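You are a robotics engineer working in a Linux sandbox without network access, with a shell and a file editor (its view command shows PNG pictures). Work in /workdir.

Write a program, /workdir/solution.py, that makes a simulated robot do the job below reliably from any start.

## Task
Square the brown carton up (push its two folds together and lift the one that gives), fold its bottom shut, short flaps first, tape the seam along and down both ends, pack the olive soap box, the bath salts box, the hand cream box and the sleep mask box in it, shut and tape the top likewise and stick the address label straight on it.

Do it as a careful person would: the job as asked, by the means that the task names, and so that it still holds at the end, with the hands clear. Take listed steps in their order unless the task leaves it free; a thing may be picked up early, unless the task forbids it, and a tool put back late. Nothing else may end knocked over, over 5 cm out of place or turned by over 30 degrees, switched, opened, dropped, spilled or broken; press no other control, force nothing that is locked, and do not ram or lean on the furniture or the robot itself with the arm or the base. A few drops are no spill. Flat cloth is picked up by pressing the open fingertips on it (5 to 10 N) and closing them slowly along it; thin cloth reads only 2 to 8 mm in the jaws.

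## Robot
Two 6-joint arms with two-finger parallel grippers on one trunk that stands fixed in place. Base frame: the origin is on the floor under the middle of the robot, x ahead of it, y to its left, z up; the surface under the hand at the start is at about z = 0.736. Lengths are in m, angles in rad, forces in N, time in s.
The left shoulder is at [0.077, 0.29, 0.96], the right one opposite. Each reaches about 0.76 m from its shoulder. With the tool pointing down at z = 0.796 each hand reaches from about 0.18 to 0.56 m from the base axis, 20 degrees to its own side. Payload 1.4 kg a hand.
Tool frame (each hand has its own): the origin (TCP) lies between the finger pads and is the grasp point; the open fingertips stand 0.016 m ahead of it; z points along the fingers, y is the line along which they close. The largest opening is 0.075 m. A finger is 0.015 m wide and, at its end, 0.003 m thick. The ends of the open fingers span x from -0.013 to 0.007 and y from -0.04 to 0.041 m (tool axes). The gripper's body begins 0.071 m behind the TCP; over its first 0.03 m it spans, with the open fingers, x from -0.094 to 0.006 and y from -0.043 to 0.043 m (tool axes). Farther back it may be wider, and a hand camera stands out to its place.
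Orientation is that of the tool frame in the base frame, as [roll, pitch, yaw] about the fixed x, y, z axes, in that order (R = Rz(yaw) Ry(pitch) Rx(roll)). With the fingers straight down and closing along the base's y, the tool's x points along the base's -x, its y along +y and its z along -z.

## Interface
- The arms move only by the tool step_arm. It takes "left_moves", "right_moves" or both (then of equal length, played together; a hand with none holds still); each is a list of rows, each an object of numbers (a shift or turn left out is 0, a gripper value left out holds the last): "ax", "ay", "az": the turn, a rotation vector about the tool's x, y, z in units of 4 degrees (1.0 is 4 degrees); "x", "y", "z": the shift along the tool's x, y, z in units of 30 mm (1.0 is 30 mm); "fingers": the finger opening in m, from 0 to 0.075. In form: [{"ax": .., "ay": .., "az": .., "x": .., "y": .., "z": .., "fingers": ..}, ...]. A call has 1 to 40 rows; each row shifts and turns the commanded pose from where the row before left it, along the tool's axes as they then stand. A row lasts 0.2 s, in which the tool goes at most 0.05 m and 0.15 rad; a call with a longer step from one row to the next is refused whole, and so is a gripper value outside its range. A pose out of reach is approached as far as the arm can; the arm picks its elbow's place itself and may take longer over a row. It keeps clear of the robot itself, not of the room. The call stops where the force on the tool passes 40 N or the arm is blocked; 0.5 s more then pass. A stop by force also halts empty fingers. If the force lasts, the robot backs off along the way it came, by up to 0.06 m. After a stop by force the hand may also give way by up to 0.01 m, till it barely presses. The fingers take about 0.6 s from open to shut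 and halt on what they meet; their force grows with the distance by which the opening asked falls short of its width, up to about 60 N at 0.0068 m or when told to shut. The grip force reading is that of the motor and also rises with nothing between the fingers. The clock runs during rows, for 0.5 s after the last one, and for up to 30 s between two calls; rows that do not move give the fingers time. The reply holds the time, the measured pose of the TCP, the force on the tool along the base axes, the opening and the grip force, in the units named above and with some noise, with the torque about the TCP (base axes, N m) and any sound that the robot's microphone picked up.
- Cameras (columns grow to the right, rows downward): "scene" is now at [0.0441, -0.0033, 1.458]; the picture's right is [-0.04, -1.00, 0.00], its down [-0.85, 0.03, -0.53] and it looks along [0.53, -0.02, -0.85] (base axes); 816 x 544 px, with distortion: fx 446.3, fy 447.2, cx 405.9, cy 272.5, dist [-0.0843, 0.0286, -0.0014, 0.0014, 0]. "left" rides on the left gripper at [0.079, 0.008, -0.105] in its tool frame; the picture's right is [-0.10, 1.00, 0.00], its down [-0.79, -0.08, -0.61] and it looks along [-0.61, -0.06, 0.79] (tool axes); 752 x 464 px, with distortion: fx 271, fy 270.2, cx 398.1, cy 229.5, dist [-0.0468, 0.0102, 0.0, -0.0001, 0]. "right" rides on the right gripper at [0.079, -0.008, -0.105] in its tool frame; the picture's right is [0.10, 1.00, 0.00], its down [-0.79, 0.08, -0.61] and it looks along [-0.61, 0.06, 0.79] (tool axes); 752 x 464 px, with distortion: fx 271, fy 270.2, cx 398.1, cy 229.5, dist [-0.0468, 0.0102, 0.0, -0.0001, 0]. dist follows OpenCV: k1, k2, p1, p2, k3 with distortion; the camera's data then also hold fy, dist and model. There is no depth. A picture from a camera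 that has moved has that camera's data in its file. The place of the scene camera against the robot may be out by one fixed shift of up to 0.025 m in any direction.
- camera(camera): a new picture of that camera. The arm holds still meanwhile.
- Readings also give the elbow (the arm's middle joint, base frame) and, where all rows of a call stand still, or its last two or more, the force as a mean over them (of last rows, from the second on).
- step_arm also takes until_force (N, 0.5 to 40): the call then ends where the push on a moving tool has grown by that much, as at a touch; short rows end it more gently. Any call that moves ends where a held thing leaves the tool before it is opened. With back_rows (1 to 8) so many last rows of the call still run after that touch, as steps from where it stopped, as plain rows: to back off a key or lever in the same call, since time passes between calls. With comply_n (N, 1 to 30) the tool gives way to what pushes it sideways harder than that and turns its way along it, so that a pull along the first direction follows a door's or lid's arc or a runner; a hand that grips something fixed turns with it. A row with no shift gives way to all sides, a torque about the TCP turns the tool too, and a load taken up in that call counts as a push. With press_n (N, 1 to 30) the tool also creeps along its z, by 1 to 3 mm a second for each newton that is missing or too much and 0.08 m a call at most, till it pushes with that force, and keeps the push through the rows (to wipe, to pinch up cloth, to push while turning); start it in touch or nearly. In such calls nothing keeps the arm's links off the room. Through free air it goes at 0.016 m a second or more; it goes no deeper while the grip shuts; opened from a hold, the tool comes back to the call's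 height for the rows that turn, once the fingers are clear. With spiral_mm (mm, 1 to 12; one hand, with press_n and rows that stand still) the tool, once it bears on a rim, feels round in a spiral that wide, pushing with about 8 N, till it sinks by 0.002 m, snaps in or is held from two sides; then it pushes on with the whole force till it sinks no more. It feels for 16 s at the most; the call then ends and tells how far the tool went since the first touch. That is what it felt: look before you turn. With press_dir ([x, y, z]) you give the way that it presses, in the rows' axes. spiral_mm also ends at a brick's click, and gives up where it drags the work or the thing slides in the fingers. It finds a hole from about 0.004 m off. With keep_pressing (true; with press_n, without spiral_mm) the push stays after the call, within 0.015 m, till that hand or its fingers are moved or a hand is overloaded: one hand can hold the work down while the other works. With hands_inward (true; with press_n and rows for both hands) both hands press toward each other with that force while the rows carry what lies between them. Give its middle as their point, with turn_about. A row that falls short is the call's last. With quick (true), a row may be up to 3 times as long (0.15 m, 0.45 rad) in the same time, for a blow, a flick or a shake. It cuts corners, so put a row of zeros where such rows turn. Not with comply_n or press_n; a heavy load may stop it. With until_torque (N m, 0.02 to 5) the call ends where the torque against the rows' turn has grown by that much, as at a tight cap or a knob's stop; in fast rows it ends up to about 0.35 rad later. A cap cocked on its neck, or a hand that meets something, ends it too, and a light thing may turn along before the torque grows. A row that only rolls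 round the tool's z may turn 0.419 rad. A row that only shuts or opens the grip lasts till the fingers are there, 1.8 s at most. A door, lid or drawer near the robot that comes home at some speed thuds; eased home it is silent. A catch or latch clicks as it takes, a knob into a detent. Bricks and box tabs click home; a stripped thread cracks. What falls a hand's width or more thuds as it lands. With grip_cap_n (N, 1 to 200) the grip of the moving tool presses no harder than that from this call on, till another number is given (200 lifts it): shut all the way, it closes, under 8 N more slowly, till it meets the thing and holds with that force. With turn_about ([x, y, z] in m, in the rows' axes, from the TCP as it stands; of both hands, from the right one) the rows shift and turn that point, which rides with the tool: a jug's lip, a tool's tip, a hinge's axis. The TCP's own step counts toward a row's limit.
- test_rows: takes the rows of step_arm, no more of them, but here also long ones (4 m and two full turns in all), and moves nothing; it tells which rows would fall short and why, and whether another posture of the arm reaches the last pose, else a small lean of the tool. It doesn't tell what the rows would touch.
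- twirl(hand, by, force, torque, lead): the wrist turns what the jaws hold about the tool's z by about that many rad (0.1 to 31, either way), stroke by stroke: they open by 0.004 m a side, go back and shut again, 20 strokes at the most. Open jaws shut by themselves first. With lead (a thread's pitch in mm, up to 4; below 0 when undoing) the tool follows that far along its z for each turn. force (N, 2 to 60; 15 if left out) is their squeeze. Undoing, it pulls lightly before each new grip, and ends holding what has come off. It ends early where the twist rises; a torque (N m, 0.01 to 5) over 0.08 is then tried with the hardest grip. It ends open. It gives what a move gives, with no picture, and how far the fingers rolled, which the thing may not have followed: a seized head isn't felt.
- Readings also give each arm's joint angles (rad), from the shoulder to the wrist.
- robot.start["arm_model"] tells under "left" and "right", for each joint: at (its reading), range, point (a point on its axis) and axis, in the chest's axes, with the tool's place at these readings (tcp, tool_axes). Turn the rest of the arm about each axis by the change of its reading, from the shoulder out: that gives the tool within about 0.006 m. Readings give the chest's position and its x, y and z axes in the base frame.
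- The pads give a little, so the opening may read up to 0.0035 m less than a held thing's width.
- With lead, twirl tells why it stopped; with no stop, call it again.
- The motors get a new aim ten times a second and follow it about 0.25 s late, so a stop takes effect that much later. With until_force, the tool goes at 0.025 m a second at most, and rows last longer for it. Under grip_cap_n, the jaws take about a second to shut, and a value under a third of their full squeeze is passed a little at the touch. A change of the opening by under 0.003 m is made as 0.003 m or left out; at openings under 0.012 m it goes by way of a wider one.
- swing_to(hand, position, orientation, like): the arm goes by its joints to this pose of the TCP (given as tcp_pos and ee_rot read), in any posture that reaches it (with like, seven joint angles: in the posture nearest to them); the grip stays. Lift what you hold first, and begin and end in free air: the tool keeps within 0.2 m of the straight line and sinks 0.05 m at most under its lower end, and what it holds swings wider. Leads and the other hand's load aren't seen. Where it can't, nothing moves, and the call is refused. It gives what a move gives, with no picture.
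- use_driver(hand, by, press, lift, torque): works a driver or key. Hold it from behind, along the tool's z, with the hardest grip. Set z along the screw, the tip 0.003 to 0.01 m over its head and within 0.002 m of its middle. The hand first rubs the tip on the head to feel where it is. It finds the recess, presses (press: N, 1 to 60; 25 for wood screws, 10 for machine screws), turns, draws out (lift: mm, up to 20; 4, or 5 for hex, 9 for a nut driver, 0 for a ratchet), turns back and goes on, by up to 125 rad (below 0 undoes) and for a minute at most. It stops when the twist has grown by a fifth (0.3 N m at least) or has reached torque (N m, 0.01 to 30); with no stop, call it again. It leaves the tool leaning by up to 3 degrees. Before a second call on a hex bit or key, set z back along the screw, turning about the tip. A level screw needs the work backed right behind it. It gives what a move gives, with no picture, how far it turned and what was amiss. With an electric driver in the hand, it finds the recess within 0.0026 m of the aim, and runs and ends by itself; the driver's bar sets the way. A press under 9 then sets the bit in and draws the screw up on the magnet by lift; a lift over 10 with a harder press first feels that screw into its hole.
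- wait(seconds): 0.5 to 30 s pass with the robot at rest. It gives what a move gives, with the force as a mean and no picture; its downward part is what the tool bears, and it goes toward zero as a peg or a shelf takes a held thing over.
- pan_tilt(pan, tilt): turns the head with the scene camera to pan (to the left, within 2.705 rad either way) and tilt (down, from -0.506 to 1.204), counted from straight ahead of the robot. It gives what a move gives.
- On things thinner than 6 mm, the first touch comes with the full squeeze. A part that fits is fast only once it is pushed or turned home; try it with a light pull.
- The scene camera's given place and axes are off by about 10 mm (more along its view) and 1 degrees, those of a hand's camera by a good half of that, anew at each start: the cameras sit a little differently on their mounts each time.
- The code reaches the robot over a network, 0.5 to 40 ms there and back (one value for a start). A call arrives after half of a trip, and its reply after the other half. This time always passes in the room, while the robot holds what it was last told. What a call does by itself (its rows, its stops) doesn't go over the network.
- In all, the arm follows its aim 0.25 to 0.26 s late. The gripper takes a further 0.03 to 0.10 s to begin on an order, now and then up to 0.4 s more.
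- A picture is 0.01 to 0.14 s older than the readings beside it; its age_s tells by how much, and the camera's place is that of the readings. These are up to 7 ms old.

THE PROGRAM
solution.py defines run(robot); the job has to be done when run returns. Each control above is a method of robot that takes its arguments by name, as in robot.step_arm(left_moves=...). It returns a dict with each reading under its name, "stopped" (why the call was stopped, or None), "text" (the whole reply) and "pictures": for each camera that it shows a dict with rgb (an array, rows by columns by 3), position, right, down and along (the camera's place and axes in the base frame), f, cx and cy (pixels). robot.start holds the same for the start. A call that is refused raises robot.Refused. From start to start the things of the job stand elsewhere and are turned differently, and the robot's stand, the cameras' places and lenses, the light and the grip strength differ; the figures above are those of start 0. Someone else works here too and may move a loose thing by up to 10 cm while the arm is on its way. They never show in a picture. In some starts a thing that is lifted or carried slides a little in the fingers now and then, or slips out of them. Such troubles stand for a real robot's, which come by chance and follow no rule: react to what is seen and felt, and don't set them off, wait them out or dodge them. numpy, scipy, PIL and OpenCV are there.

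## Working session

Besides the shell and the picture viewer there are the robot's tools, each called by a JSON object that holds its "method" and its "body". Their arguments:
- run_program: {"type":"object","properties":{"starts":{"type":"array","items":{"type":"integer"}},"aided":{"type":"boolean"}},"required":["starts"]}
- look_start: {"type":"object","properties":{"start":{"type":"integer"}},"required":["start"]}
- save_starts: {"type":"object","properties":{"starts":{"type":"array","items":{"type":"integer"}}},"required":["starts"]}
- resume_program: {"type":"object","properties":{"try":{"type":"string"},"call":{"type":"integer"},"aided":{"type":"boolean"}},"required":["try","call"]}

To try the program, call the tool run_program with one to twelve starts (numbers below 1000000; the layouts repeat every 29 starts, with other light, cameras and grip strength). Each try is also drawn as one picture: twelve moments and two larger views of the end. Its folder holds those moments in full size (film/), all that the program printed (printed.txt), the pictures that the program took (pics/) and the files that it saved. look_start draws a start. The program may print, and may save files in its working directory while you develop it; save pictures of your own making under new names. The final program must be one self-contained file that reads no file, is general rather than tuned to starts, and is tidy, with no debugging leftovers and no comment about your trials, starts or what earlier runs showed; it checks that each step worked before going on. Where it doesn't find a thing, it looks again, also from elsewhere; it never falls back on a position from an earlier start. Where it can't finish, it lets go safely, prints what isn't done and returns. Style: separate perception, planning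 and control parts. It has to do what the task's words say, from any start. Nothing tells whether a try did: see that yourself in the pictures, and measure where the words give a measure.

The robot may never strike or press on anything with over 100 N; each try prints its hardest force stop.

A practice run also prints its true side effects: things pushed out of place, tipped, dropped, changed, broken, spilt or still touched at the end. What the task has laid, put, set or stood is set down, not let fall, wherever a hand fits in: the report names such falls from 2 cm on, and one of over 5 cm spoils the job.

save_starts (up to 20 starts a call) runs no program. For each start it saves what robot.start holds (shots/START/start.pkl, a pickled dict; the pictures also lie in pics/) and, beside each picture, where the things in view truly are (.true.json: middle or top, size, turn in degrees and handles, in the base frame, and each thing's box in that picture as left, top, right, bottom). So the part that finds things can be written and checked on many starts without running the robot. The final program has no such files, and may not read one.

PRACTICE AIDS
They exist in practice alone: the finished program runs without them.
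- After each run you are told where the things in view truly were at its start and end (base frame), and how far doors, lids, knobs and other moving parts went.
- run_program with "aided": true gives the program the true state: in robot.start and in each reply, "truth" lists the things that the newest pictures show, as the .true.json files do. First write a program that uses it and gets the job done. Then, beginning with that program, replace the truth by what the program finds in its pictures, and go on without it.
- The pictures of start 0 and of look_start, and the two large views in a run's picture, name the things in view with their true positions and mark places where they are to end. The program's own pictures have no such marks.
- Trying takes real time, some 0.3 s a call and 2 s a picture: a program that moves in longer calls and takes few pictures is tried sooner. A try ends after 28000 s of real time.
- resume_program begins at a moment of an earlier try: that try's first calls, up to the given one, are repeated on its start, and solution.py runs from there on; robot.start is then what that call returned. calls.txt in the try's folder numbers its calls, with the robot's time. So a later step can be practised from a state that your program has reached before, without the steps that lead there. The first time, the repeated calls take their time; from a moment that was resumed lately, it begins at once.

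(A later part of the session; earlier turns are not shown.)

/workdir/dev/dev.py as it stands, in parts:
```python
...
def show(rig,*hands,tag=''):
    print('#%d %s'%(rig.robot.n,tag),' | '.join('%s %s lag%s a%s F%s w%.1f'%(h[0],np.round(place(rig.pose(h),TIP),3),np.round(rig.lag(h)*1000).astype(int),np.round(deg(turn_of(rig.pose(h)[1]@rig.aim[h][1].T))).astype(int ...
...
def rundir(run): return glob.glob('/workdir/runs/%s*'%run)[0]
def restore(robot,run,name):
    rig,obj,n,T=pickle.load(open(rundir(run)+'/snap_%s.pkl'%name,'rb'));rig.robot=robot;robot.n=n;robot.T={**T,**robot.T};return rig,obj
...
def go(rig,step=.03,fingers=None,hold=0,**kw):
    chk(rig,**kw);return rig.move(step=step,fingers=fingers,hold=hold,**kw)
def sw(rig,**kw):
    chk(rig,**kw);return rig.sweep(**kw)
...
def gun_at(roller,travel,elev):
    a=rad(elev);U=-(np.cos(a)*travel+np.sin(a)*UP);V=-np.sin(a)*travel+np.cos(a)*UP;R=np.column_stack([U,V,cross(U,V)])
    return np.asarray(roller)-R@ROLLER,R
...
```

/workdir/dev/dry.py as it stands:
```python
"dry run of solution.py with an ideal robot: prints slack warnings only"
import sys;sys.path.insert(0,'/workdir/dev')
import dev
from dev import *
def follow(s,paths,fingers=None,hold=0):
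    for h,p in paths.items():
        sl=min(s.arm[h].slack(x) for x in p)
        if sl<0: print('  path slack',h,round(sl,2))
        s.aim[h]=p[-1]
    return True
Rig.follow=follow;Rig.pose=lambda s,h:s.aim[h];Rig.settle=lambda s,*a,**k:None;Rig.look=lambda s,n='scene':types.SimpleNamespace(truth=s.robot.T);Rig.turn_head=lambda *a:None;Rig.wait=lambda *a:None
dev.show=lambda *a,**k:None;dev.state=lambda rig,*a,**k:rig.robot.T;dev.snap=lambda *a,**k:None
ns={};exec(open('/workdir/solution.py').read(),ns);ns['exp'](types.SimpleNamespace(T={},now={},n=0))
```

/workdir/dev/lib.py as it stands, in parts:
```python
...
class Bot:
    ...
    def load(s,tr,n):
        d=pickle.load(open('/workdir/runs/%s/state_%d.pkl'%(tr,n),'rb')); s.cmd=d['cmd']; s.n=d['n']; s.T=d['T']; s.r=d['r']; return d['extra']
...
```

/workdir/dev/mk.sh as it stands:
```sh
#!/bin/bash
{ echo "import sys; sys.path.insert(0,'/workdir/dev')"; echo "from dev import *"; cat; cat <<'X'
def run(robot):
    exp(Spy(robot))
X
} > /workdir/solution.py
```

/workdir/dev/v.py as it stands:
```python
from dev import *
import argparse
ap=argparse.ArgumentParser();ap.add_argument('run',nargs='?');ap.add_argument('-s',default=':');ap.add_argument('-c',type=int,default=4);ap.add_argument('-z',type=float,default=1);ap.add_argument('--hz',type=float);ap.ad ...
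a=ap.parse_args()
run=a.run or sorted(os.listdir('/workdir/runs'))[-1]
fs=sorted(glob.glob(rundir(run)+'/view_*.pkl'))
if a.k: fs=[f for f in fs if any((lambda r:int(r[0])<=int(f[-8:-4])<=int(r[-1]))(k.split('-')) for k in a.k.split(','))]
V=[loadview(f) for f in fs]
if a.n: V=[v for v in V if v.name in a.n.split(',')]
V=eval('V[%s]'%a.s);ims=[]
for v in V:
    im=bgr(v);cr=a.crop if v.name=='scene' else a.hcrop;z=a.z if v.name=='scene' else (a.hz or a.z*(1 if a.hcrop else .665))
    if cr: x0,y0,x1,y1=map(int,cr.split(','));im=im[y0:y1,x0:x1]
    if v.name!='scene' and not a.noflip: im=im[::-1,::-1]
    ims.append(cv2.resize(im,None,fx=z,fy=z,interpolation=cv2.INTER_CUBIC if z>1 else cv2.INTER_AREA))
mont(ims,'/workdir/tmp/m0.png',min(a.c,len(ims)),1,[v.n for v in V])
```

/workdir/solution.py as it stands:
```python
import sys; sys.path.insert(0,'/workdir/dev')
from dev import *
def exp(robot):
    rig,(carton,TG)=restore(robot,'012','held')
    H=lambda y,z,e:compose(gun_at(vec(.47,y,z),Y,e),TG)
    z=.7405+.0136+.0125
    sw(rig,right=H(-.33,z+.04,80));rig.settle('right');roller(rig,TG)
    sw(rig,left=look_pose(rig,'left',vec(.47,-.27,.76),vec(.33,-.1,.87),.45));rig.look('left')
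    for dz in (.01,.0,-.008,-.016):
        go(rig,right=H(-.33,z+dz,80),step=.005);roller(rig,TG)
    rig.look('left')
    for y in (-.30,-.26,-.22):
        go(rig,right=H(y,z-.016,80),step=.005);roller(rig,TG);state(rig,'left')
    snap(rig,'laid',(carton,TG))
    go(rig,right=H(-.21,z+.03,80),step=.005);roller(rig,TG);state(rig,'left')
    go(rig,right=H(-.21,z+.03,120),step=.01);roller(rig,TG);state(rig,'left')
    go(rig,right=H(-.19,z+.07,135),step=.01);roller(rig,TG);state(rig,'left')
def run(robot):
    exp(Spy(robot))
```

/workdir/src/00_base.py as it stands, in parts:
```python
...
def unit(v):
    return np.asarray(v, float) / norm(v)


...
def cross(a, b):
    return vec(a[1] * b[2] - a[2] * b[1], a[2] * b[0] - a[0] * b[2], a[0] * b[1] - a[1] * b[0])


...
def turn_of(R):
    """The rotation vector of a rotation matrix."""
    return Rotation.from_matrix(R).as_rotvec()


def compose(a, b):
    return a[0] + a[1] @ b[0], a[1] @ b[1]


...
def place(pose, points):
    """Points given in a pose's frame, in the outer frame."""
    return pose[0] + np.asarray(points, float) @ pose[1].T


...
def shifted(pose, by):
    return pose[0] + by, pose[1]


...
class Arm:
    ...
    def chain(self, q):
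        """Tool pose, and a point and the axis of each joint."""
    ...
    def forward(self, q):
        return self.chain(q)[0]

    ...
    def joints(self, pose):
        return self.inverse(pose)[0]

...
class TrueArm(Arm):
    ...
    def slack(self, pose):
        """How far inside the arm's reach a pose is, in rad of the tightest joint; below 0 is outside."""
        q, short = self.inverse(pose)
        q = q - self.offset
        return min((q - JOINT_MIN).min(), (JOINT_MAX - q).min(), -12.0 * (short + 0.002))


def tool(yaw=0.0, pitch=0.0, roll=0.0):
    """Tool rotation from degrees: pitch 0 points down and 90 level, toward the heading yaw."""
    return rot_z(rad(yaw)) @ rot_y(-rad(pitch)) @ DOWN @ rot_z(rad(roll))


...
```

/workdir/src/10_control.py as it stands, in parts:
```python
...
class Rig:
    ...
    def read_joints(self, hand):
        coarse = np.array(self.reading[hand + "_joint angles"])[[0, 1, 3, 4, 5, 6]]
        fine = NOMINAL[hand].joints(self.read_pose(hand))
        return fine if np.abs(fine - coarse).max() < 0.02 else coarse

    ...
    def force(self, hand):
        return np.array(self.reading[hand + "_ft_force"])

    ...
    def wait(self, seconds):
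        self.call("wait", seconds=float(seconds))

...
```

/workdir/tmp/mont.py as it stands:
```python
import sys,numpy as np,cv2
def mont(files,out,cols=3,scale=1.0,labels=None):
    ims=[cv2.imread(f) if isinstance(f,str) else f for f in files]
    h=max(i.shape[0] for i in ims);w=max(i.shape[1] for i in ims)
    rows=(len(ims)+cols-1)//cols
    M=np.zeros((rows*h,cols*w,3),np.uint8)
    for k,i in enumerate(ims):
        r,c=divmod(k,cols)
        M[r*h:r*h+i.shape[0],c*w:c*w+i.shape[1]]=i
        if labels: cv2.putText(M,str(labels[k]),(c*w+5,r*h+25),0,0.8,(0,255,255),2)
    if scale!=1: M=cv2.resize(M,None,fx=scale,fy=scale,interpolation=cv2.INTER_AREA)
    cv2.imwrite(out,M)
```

{"method": "resume_program", "body": {"try": "012_start14", "call": 71, "aided": true}}

```text
start 14: the program ran to its end; ended at 127 s after 22 calls; force stops 0; side effects: tape gun is still touched; picture: runs/015_start14/film.png
truly, at the start (base frame, m): brown carton middle [0.415, -0.135, 0.743], turned -92.0 degrees; olive soap box middle [0.365, 0.076, 0.757], turned 79.0 degrees; brown carton inside top [0.371, -0.133, 0.824], turned -92.0 degrees; bath salts box middle [0.437, 0.221, 0.763], turned 77.0 degrees; hand cream box middle [0.474, 0.082, 0.757], turned 60.0 degrees; sleep mask box middle [0.337, 0.208, 0.755], turned 159.0 degrees; address label middle [0.608, 0.067, 0.816], turned -90.0 degrees; brown carton left bottom flap middle [0.329, -0.101, 0.749], turned to 0.0 degrees (shut 90.0, open 0.0); brown carton front bottom flap middle [0.324, -0.131, 0.743], turned to 0.0 degrees (shut 90.0, open 0.0); brown carton left wall middle [0.416, -0.104, 0.749], turned to 2.0 degrees (shut 90.0, open 0.0); brown carton back bottom flap middle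 [0.318, -0.291, 0.752], turned to 0.0 degrees (shut 90.0, open 0.0); brown carton back wall middle [0.409, -0.294, 0.752], turned to 178.0 degrees (shut 90.0, open 0.0); brown carton left top flap middle [0.504, -0.108, 0.749], turned to 0.0 degrees (shut 90.0, open 0.0); twine spool middle [0.407, 0.32, 0.786], turned -87.0 degrees; brown carton front top flap middle [0.507, -0.138, 0.743], turned to 0.0 degrees (shut 90.0, open 0.0); brown carton back top flap middle [0.5, -0.298, 0.752], turned to 0.0 degrees (shut 90.0, open 0.0)
truly, at the end (base frame, m): olive soap box middle [0.365, 0.076, 0.757], turned 79.0 degrees; brown carton inside top [0.371, -0.133, 0.824], turned -92.0 degrees; bath salts box middle [0.437, 0.221, 0.763], turned 77.0 degrees; address label middle [0.608, 0.067, 0.816], turned -90.0 degrees; red tape gun middle [0.491, -0.285, 0.937], turned -24.0 degrees; brown carton back wall middle [0.409, -0.294, 0.752], turned to 178.0 degrees (shut 90.0, open 0.0); brown carton left wall middle [0.416, -0.104, 0.749], turned to 2.0 degrees (shut 90.0, open 0.0); brown carton front top flap middle [0.507, -0.138, 0.743], turned to 0.0 degrees (shut 90.0, open 0.0); brown carton front bottom flap middle [0.324, -0.131, 0.743], turned to -0.0 degrees (shut 90.0, open 0.0); brown carton left top flap middle [0.504, -0.108, 0.749], turned to 0.0 degrees (shut 90.0, open 0.0); brown carton left bottom flap middle [0.329, -0.101, 0.749], turned to 0.0 degrees (shut 90.0, open 0.0); brown carton back top flap middle [0.5, -0.298, 0.752], turned to 0.4 degrees (shut 90.0, open 0.0); brown carton back bottom flap middle [0.318, -0.291, 0.752], turned to 0.0 degrees (shut 90.0, open 0.0); leaflet middle [0.801, -0.246, 0.874], turned -68.0 degrees; label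 feeder middle [0.634, 0.067, 0.778], turned -90.0 degrees
truly, parts that move: brown carton left bottom flap turns from 90 (shut) to 0 (open) degrees: 0 at the start, 0 to 0 on the way, 0 at the end; brown carton front bottom flap turns from 90 (shut) to 0 (open) degrees: 0 at the start, 0 to 0 on the way, -0 at the end; brown carton left wall turns from 90 (shut) to 0 (open) degrees: 2 at the start, 2 to 2 on the way, 2 at the end; brown carton back bottom flap turns from 90 (shut) to 0 (open) degrees: 0 at the start, 0 to 0 on the way, 0 at the end; brown carton back wall turns from 90 (shut) to 0 (open) degrees: 178 at the start, 178 to 178 on the way, 178 at the end; brown carton left top flap turns from 90 (shut) to 0 (open) degrees: 0 at the start, 0 to 0 on the way, 0 at the end; brown carton front top flap turns from 90 (shut) to 0 (open) degrees: 0 at the start, 0 to 0 on the way, 0 at the end; brown carton back top flap turns from 90 (shut) to 0 (open) degrees: 0 at the start, 0 to 0.4 on the way, 0.4 at the end
#74  roller [ 0.4688 -0.3292  0.8057] lag [-1  1 -1] a [0 0 0] F [ 2 -1 -5] M [0.07 0.03 0.02] w21.8
#77  roller [ 0.4728 -0.3293  0.779 ] lag [3 1 2] a [0 0 0] F [ 0 -1 -4] M [0.07 0.02 0.01] w21.8
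#78  roller [ 0.473  -0.3298  0.7684] lag [3 0 2] a [0 0 0] F [ 0 -1 -2] M [0.17 0.07 0.01] w21.8
#79  roller [ 0.476  -0.3296  0.7638] lag [6 0 5] a [ 0 -1  0] F [ 0  0 -2] M [0.12 0.12 0.02] w21.8
#80  roller [ 0.4799 -0.3299  0.7604] lag [10  0 10] a [ 0 -2  0] F [ 0  0 -1] M [0.12 0.1  0.03] w21.8
#82  roller [ 0.4819 -0.2983  0.7615] lag [12  2 11] a [ 0 -2  0] F [-2 -1 -1] M [0.12 0.09 0.03] w21.8
   #83 CARTON None None None bbf=0 btf=0.4 bw=178 fbf=0 ftf=0 lbf=0 ltf=0 lw=2
  #84 right hand out of reach, approached as far as the arm can: row 8 (row 8: the arm would meet the other arm; short by 0.005 m and 0.0 rad)
#84  roller [ 0.4837 -0.2789  0.7632] lag [0 0 0] a [0 0 0] F [-2 -6 -2] M [ 0.17 -0.03  0.41] w21.8
   #85 CARTON None None None bbf=0 btf=0.4 bw=178 fbf=-0 ftf=0 lbf=0 ltf=0 lw=2
  #86 right hand out of reach, approached as far as the arm can: row 1 (row 1: the arm would meet the other arm; short by 0.041 m and 0.14 rad)
#86  roller [ 0.4837 -0.2789  0.7632] lag [0 0 0] a [0 0 0] F [ 1 -6 -3] M [ 0.18 -0.06  0.41] w21.8
   #87 CARTON None None None bbf=0 btf=0.4 bw=178 fbf=-0 ftf=0 lbf=0 ltf=0 lw=2
SNAP laid call 87
  #88 right hand out of reach, approached as far as the arm can: row 1 (row 1: the arm would meet the other arm; short by 0.027 m and 0.087 rad)
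#88  roller [ 0.4837 -0.2789  0.7632] lag [0 0 0] a [0 0 0] F [ 0 -7 -2] M [ 0.15 -0.04  0.37] w21.8
   #89 CARTON None None None bbf=0 btf=0.4 bw=178 fbf=-0 ftf=0 lbf=0 ltf=0 lw=2
  #90 right hand out of reach, approached as far as the arm can: row 2 (row 2: joint 4 at its end (1 is at the shoulder); short by 0.008 m and 0.052 rad)
#90  roller [ 0.4936 -0.2622  0.7784] lag [0 0 0] a [0 0 0] F [ 2 -1 -6] M [0.12 0.04 0.02] w21.8
   #91 CARTON None None None bbf=0 btf=0.4 bw=178 fbf=-0 ftf=0 lbf=0 ltf=0 lw=2
  #92 right hand out of reach, approached as far as the arm can: row 1 (row 1: joint 4 at its end (1 is at the shoulder); short by 0.008 m and 0.035 rad)
#92  roller [ 0.4996 -0.2544  0.7897] lag [0 0 0] a [0 0 0] F [ 0  0 -6] M [ 0.09  0.07 -0.05] w21.8
   #93 CARTON None None None bbf=0 btf=0.4 bw=178 fbf=-0 ftf=0 lbf=0 ltf=0 lw=2
```

```bash
cd /workdir && python3 dev/v.py -c 3 -n left --hcrop 200,0,600,330 --hz 1.3
```

```text
(no output)
```

View /workdir/tmp/m0.png

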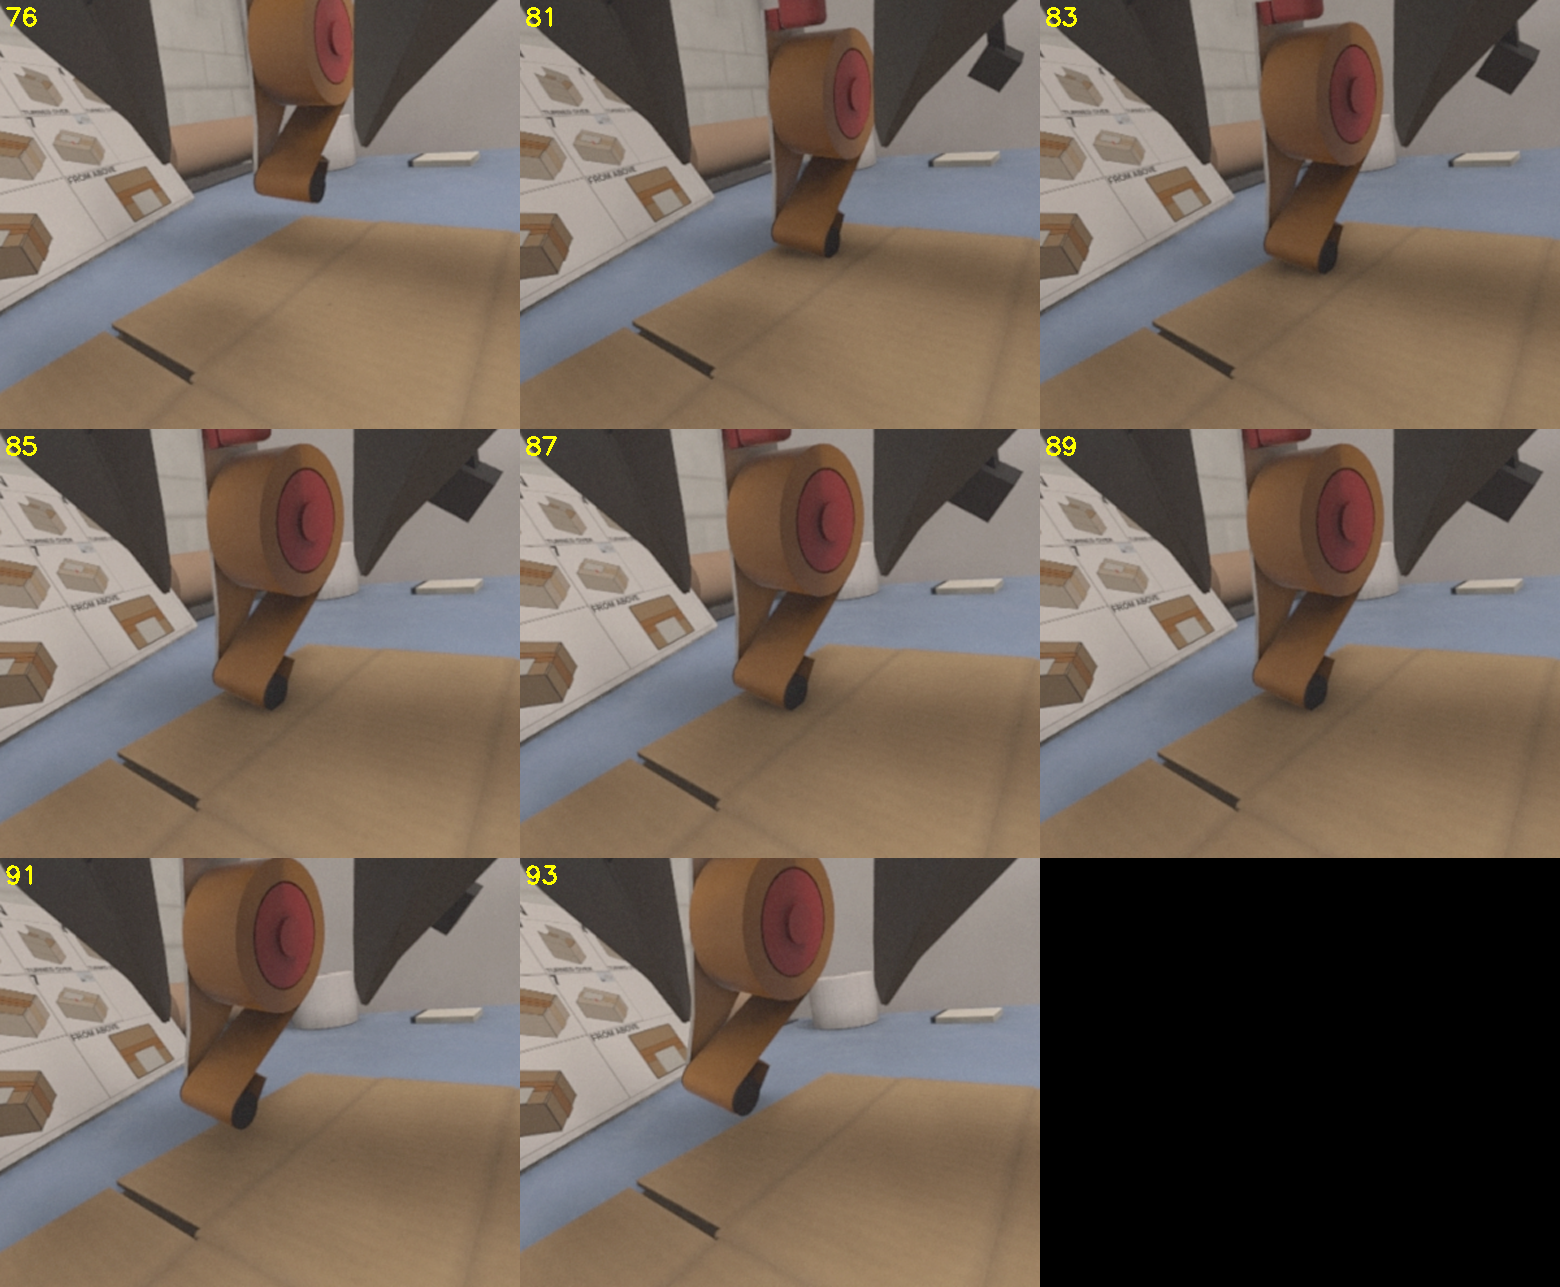

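```bash
cd /workdir && cat >> dev/dev.py <<'E'
_call=Rig.call
def call(s,name,**kw):
    r=_call(s,name,**kw)
    if name in('step_arm','wait','swing_to'):
        with open('log.pkl','ab') as f: pickle.dump(dict(n=s.robot.n,sent=dict(s.sent),q={h:s.read_joints(h) for h in HANDS},F={h:np.r_[s.force(h),s.reading[h+'_moment']] for h in HANDS},stopped=r['stopped'] or 'out of reach' in r['text']),f)
    return r
Rig.call=call
def logs(run):
    L=[]
    with open(rundir(run)+'/log.pkl','rb') as f:
        while True:
            try: L.append(pickle.load(f))
            except EOFError: return L
E
dev/mk.sh <<'E'
def exp(robot):
    rig,(carton,TG)=restore(robot,'012','held')
    rng=np.random.default_rng(0);n=0
    while n<14:
        P=compose(gun_at(vec(rng.uniform(.4,.55),rng.uniform(-.4,-.1),rng.uniform(.85,.95)),unit([rng.uniform(-1,.6),1,0]),rng.uniform(20,140)),TG)
        if rig.arm['right'].slack(P)<.15: continue
        n+=1;sw(rig,right=P);rig.wait(.5)
    P=(vec(.35,-.4,1.0),tool(60,20,-60));sw(rig,right=P);rig.wait(.5)
    P=(vec(.35,-.4,1.0),tool(90,40,-100));sw(rig,right=P);rig.wait(.5)
    P=(vec(.42,.0,.78),tool(-30,10));sw(rig,left=shifted(P,UP*.1));P=(vec(.4,-.09,.77),tool(-40,15));go(rig,left=[shifted(P,UP*.1),P])
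    for d in [(0,0,-.01),(0,0,-.025),(.008,0,-.03),(-.008,0,-.03),(0,.008,-.03),(0,-.008,-.03),(0,0,.02)]:
        go(rig,left=shifted(P,vec(*d)),step=.005);rig.wait(.5);show(rig,'left')
E
python3 dev/dry.py
```

```text
!! slack right -0.45 [ 0.35 -0.4   1.  ] [ -26.   -5.  105.   79.   70. -146.]
  path slack right -0.45
!! slack right -0.15 [ 0.35 -0.4   1.  ] [-42.  17.  91. 100.  62. 120.]
  path slack right -0.33
```

```bash
cd /workdir && sed -i 's/tool(60,20,-60)/tool(60,20,30)/; s/tool(90,40,-100)/tool(30,60,-60)/' solution.py && python3 dev/dry.py
```

```text
(no output)
```

{"method": "resume_program", "body": {"try": "012_start14", "call": 71, "aided": true}}

```text
start 14: the program ran to its end; ended at 182 s after 48 calls; force stops 0; side effects: tape gun is still touched; picture: runs/016_start14/film.png
truly, at the start (base frame, m): brown carton middle [0.415, -0.135, 0.743], turned -92.0 degrees; olive soap box middle [0.365, 0.076, 0.757], turned 79.0 degrees; brown carton inside top [0.371, -0.133, 0.824], turned -92.0 degrees; bath salts box middle [0.437, 0.221, 0.763], turned 77.0 degrees; hand cream box middle [0.474, 0.082, 0.757], turned 60.0 degrees; sleep mask box middle [0.337, 0.208, 0.755], turned 159.0 degrees; address label middle [0.608, 0.067, 0.816], turned -90.0 degrees; brown carton left bottom flap middle [0.329, -0.101, 0.749], turned to 0.0 degrees (shut 90.0, open 0.0); brown carton front bottom flap middle [0.324, -0.131, 0.743], turned to 0.0 degrees (shut 90.0, open 0.0); brown carton left wall middle [0.416, -0.104, 0.749], turned to 2.0 degrees (shut 90.0, open 0.0); brown carton back bottom flap middle [0.318, -0.291, 0.752], turned to 0.0 degrees (shut 90.0, open 0.0); brown carton back wall middle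 [0.409, -0.294, 0.752], turned to 178.0 degrees (shut 90.0, open 0.0); brown carton left top flap middle [0.504, -0.108, 0.749], turned to 0.0 degrees (shut 90.0, open 0.0); twine spool middle [0.407, 0.32, 0.786], turned -87.0 degrees; brown carton front top flap middle [0.507, -0.138, 0.743], turned to 0.0 degrees (shut 90.0, open 0.0); brown carton back top flap middle [0.5, -0.298, 0.752], turned to 0.0 degrees (shut 90.0, open 0.0)
truly, at the end (base frame, m): olive soap box middle [0.365, 0.076, 0.757], turned 79.0 degrees; brown carton inside top [0.372, -0.135, 0.824], turned -92.0 degrees; bath salts box middle [0.437, 0.221, 0.763], turned 77.0 degrees; hand cream box middle [0.474, 0.082, 0.757], turned 60.0 degrees; sleep mask box middle [0.337, 0.208, 0.755], turned 159.0 degrees; address label middle [0.608, 0.067, 0.816], turned -90.0 degrees; brown carton left wall middle [0.417, -0.107, 0.749], turned to 2.0 degrees (shut 90.0, open 0.0); brown carton left bottom flap middle [0.33, -0.103, 0.749], turned to 0.0 degrees (shut 90.0, open 0.0); red tape gun middle [0.368, -0.453, 0.976], turned -72.0 degrees; brown carton front bottom flap middle [0.325, -0.133, 0.743], turned to 0.0 degrees (shut 90.0, open 0.0); brown carton left top flap middle [0.505, -0.11, 0.749], turned to 0.0 degrees (shut 90.0, open 0.0); brown carton front top flap middle [0.508, -0.14, 0.743], turned to -0.0 degrees (shut 90.0, open 0.0); brown carton back wall middle [0.41, -0.296, 0.752], turned to 178.0 degrees (shut 90.0, open 0.0); brown carton back bottom flap middle [0.319, -0.293, 0.752], turned to 0.0 degrees (shut 90.0, open 0.0); brown carton back top flap middle [0.501, -0.3, 0.752], turned to 0.0 degrees (shut 90.0, open 0.0); brown carton right wall middle [0.409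, -0.327, 0.746], turned to 2.0 degrees (shut 90.0, open 0.0)
truly, parts that move: brown carton left bottom flap turns from 90 (shut) to 0 (open) degrees: 0 at the start, 0 to 0 on the way, 0 at the end; brown carton front bottom flap turns from 90 (shut) to 0 (open) degrees: 0 at the start, 0 to 0 on the way, 0 at the end; brown carton left wall turns from 90 (shut) to 0 (open) degrees: 2 at the start, 2 to 2 on the way, 2 at the end; brown carton back bottom flap turns from 90 (shut) to 0 (open) degrees: 0 at the start, 0 to 0 on the way, 0 at the end; brown carton back wall turns from 90 (shut) to 0 (open) degrees: 178 at the start, 178 to 178 on the way, 178 at the end; brown carton left top flap turns from 90 (shut) to 0 (open) degrees: 0 at the start, 0 to 0 on the way, 0 at the end; brown carton front top flap turns from 90 (shut) to 0 (open) degrees: 0 at the start, 0 to 0 on the way, -0 at the end; brown carton back top flap turns from 90 (shut) to 0 (open) degrees: 0 at the start, 0 to 0 on the way, 0 at the end
#107  l [ 0.402 -0.093  0.751] lag[-1  0  7] a[0 0 0] F[-2  1  4] w75.1
#109  l [ 0.402 -0.093  0.75 ] lag[-2 -1 20] a[0 0 0] F[ 0  1 10] w74.7
#111  l [ 0.404 -0.091  0.748] lag[-7  1 24] a[ 0  2 -1] F[-3  3  9] w74.7
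#113  l [ 0.401 -0.094  0.75 ] lag[ 6 -1 26] a[-1  0  0] F[2 1 8] w74.7
#115  l [ 0.404 -0.091  0.749] lag[ 1 -7 25] a[-2  0  0] F[0 0 8] w74.7
#117  l [ 0.402 -0.096  0.749] lag[-1  5 24] a[0 1 0] F[-2  6 10] w74.7
#119  l [ 0.402 -0.09   0.771] lag[-1  2 -4] a[0 1 0] F[ 1  0 -1] w75.1
```

```bash
cd /workdir && cat > tmp/k.py <<'E'
import sys; sys.path.insert(0,'/workdir/dev')
from dev import *
L=logs(sys.argv[1])
for h in HANDS:
    A=NOMINAL[h];E=[];T=[];seen=set()
    for l in L[1::2]:
        if l['stopped']: continue
        q=l['q'][h];(p,R),pts,ax=A.chain(q);F=l['F'][h]
        tau=np.array([ax[j]@(cross(p-pts[j],F[:3])+F[3:]) for j in range(6)])
        e=q-A.joints(l['sent'][h]);E.append(e);T.append(tau)
    E=np.array(E);T=np.array(T)
    for j in range(6):
        c=np.polyfit(T[:,j],E[:,j],1);k0=(T[:,j]@T[:,j])/(T[:,j]@E[:,j])
        print(h,j+1,'kp %.1f  (through 0: %.1f) off %.1f mrad  res %.1f mrad  tau range %.2f..%.2f'%(1/c[0],k0,c[1]*1000,np.std(E[:,j]-np.polyval(c,T[:,j]))*1000,T[:,j].min(),T[:,j].max()))
rig,(carton,TG)=restore(types.SimpleNamespace(T={}),'012','held')
A=NOMINAL['right'];M=[];b=[]
Fz=np.mean([l['F']['right'][2] for l in L[1:32:2]]);print('Fz',Fz,np.std([l['F']['right'][2] for l in L[1:32:2]]))
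for l in L[1:32:2]:
    R=A.forward(l['q']['right'])[1];g=R.T@UP*Fz
    M.append(-np.array([[0,-g[2],g[1]],[g[2],0,-g[0]],[-g[1],g[0],0]]));b.append(R.T@l['F']['right'][3:])
c=np.linalg.lstsq(np.vstack(M),np.concatenate(b),rcond=None)[0];print('com tool',c,'gun',place(TG,c))
E
python3 tmp/k.py 016
```

```text
left 1 kp 52.0  (through 0: 52.0) off 4.7 mrad  res 3.2 mrad  tau range -1.01..0.34
left 2 kp 74.0  (through 0: 91.2) off 9.8 mrad  res 9.1 mrad  tau range -4.89..0.51
left 3 kp 88.6  (through 0: 85.9) off -0.5 mrad  res 4.0 mrad  tau range -2.47..0.19
left 4 kp 27.4  (through 0: 56.3) off 23.8 mrad  res 17.3 mrad  tau range -0.48..1.16
left 5 kp 195.6  (through 0: 29.9) off -5.5 mrad  res 6.8 mrad  tau range -0.33..0.08
left 6 kp 7.3  (through 0: 5.8) off 6.0 mrad  res 5.2 mrad  tau range -0.16..0.07
right 1 kp 715.8  (through 0: -846.3) off 3.0 mrad  res 3.9 mrad  tau range -0.61..0.69
right 2 kp 103.1  (through 0: 71.0) off 6.6 mrad  res 10.6 mrad  tau range 0.91..2.63
right 3 kp 74.3  (through 0: 65.7) off 2.9 mrad  res 8.2 mrad  tau range 0.84..2.47
right 4 kp 31.1  (through 0: 8.9) off 59.1 mrad  res 25.4 mrad  tau range 0.26..1.22
right 5 kp 34.9  (through 0: 24.3) off 13.1 mrad  res 19.1 mrad  tau range -0.66..0.54
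right 6 kp 7.7  (through 0: 8.7) off -6.4 mrad  res 13.0 mrad  tau range -0.37..0.49
Fz -4.0125 0.7581845092060375
com tool [ 0.0859 -0.0181  0.0082] gun [ 0.0259  0.0001 -0.0112]
```

```bash
cd /workdir && cat > tmp/k2.py <<'E'
import sys; sys.path.insert(0,'/workdir/dev')
from dev import *
L=logs(sys.argv[1])
h='right';A=NOMINAL[h];prev=None
for l in L[1:32:2]:
    q=l['q'][h];(p,R),pts,ax=A.chain(q);F=l['F'][h]
    tau=np.array([ax[j]@(cross(p-pts[j],F[:3])+F[3:]) for j in range(6)])
    e=q-A.joints(l['sent'][h]);c=place((p,R),(.086,-.02,0));tg=np.array([ax[j]@cross(c-pts[j],-4*UP) for j in range(6)])
    print(np.round(deg(q)).astype(int),'e',np.round(e*1000).astype(int),'tau',np.round(tau,2),'model',np.round(tg,2),'dp',np.round((p-l['sent'][h][0])*1000).astype(int),np.round(deg(turn_of(R@l['sent'][h][1].T)),1))
E
python3 tmp/k2.py 016
```

```text
[-30  34  98 -45  16  26] e [  1  -1  41  58  11 -37] tau [ 0.59  1.35  1.56  0.41 -0.54 -0.  ] model [ 0.    1.85  1.25  0.36 -0.04 -0.13] dp [ -4   2 -19] [ 1.3  3.3 -0.6]
[-21  10 127 -49  62  41] e [ -6  41  14  84  -8 -36] tau [-0.42  2.63  1.61  0.95  0.31 -0.37] model [ 0.    1.8   1.62  0.77 -0.03 -0.27] dp [  2  -3 -44] [ 0.8  7.2 -0.1]
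[-36  34  73 -22  11  17] e [  3  12  25  43   2 -12] tau [ 0.69  1.46  1.7   0.55 -0.66  0.12] model [ 0.    2.    1.4   0.39 -0.05 -0.03] dp [  1   1 -19] [2.2 3.2 0.1]
[ 35 -25 140 -26  98 -18] e [ -6  38   4 124  -8  30] tau [-0.07  1.84  1.43  0.73 -0.04  0.22] model [0.   1.47 1.92 0.93 0.   0.23] dp [  3   3 -46] [-4.   8.5  0.3]
[-33 -34 142 -19  60   4] e [-2 26 11 90 -1 -8] tau [ 0.06  1.41  1.59  0.71  0.05 -0.04] model [ 0.    1.32  1.92  0.91 -0.01  0.05] dp [  2  -2 -33] [ 3.5  6.2 -0.1]
[ 35 -18 127 -22 131   8] e [  1  12  42  85 -10  -2] tau [-0.37  1.5   2.47  1.13  0.25 -0.07] model [ 0.    1.5   1.82  0.82  0.02 -0.01] dp [ -1   1 -41] [-4.8  6.5  0.6]
[  9 -11 140 -40 108  -6] e [  5   4  16 113  10  18] tau [ 0.2   1.55  1.74  0.89 -0.05  0.18] model [0.   1.61 1.82 0.9  0.01 0.13] dp [ -4   1 -35] [-0.1  7.4 -0.2]
[ 37  -3 118 -29 154 -25] e [ 1  9 27 44  2 36] tau [-0.61  1.    1.79  0.52  0.49  0.18] model [0.   1.3  1.35 0.36 0.06 0.26] dp [ -1   1 -20] [-0.9  2.8  0.1]
[ -2 -23 139 -28  64 -22] e [ 11  33  14 107  14  14] tau [ 0.31  1.45  1.29  0.68 -0.06  0.22] model [ 0.    1.6   2.01  1.02 -0.    0.27] dp [  3   2 -44] [ 1.2  9.2 -0.1]
[-30  38  80 -32  19  28] e [  1   2  43  53   4 -34] tau [ 0.29  1.77  1.76  0.54 -0.52  0.  ] model [ 0.    2.01  1.37  0.39 -0.05 -0.14] dp [ -2   1 -23] [ 1.4  3.6 -0.2]
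[-14 -16 130 -26  34 -28] e [-2 32 17 88 -5 40] tau [-0.38  2.    1.76  0.87  0.29  0.21] model [ 0.    1.64  1.93  0.94 -0.01  0.32] dp [  2   0 -36] [3.6 9.1 0.3]
[ 51 -39 165 -39 109 -61] e [ 0 27 18 90 -3 55] tau [-0.19  0.91  1.15  0.58  0.03  0.47] model [0.   1.04 1.7  0.77 0.03 0.49] dp [  0   3 -37] [-3.3  6.5  0.5]
[ 15 -19 153 -47 102 -32] e [ 3 12 35 96  0 27] tau [-0.06  1.37  2.2   1.03  0.1   0.35] model [0.   1.42 1.76 0.89 0.02 0.34] dp [ -5   1 -43] [-0.6  8.   0.3]
[ 20 -24 151 -38  87 -55] e [ 0 29 40 89  3 52] tau [-0.3   1.99  2.35  1.22  0.13  0.49] model [0.   1.48 1.92 0.99 0.01 0.47] dp [  0   1 -53] [-0.3  9.7  0.1]
[-24   8  89  72  70 -53] e [  4   1  26 -14  -7  -4] tau [ 0.08  1.13  1.56  0.49 -0.18  0.1 ] model [ 0.    1.1   0.95 -0.06 -0.2  -0.01] dp [-1  3 -7] [0.6 0.5 0.5]
[ -43  -25  135   39   36 -115] e [ 6 23 20 83 42 44] tau [-0.26  1.06  1.29  0.6   0.29  0.41] model [0.   1.33 1.77 0.77 0.24 0.42] dp [-14   7 -30] [ 5.5  7.6 -2.2]
```

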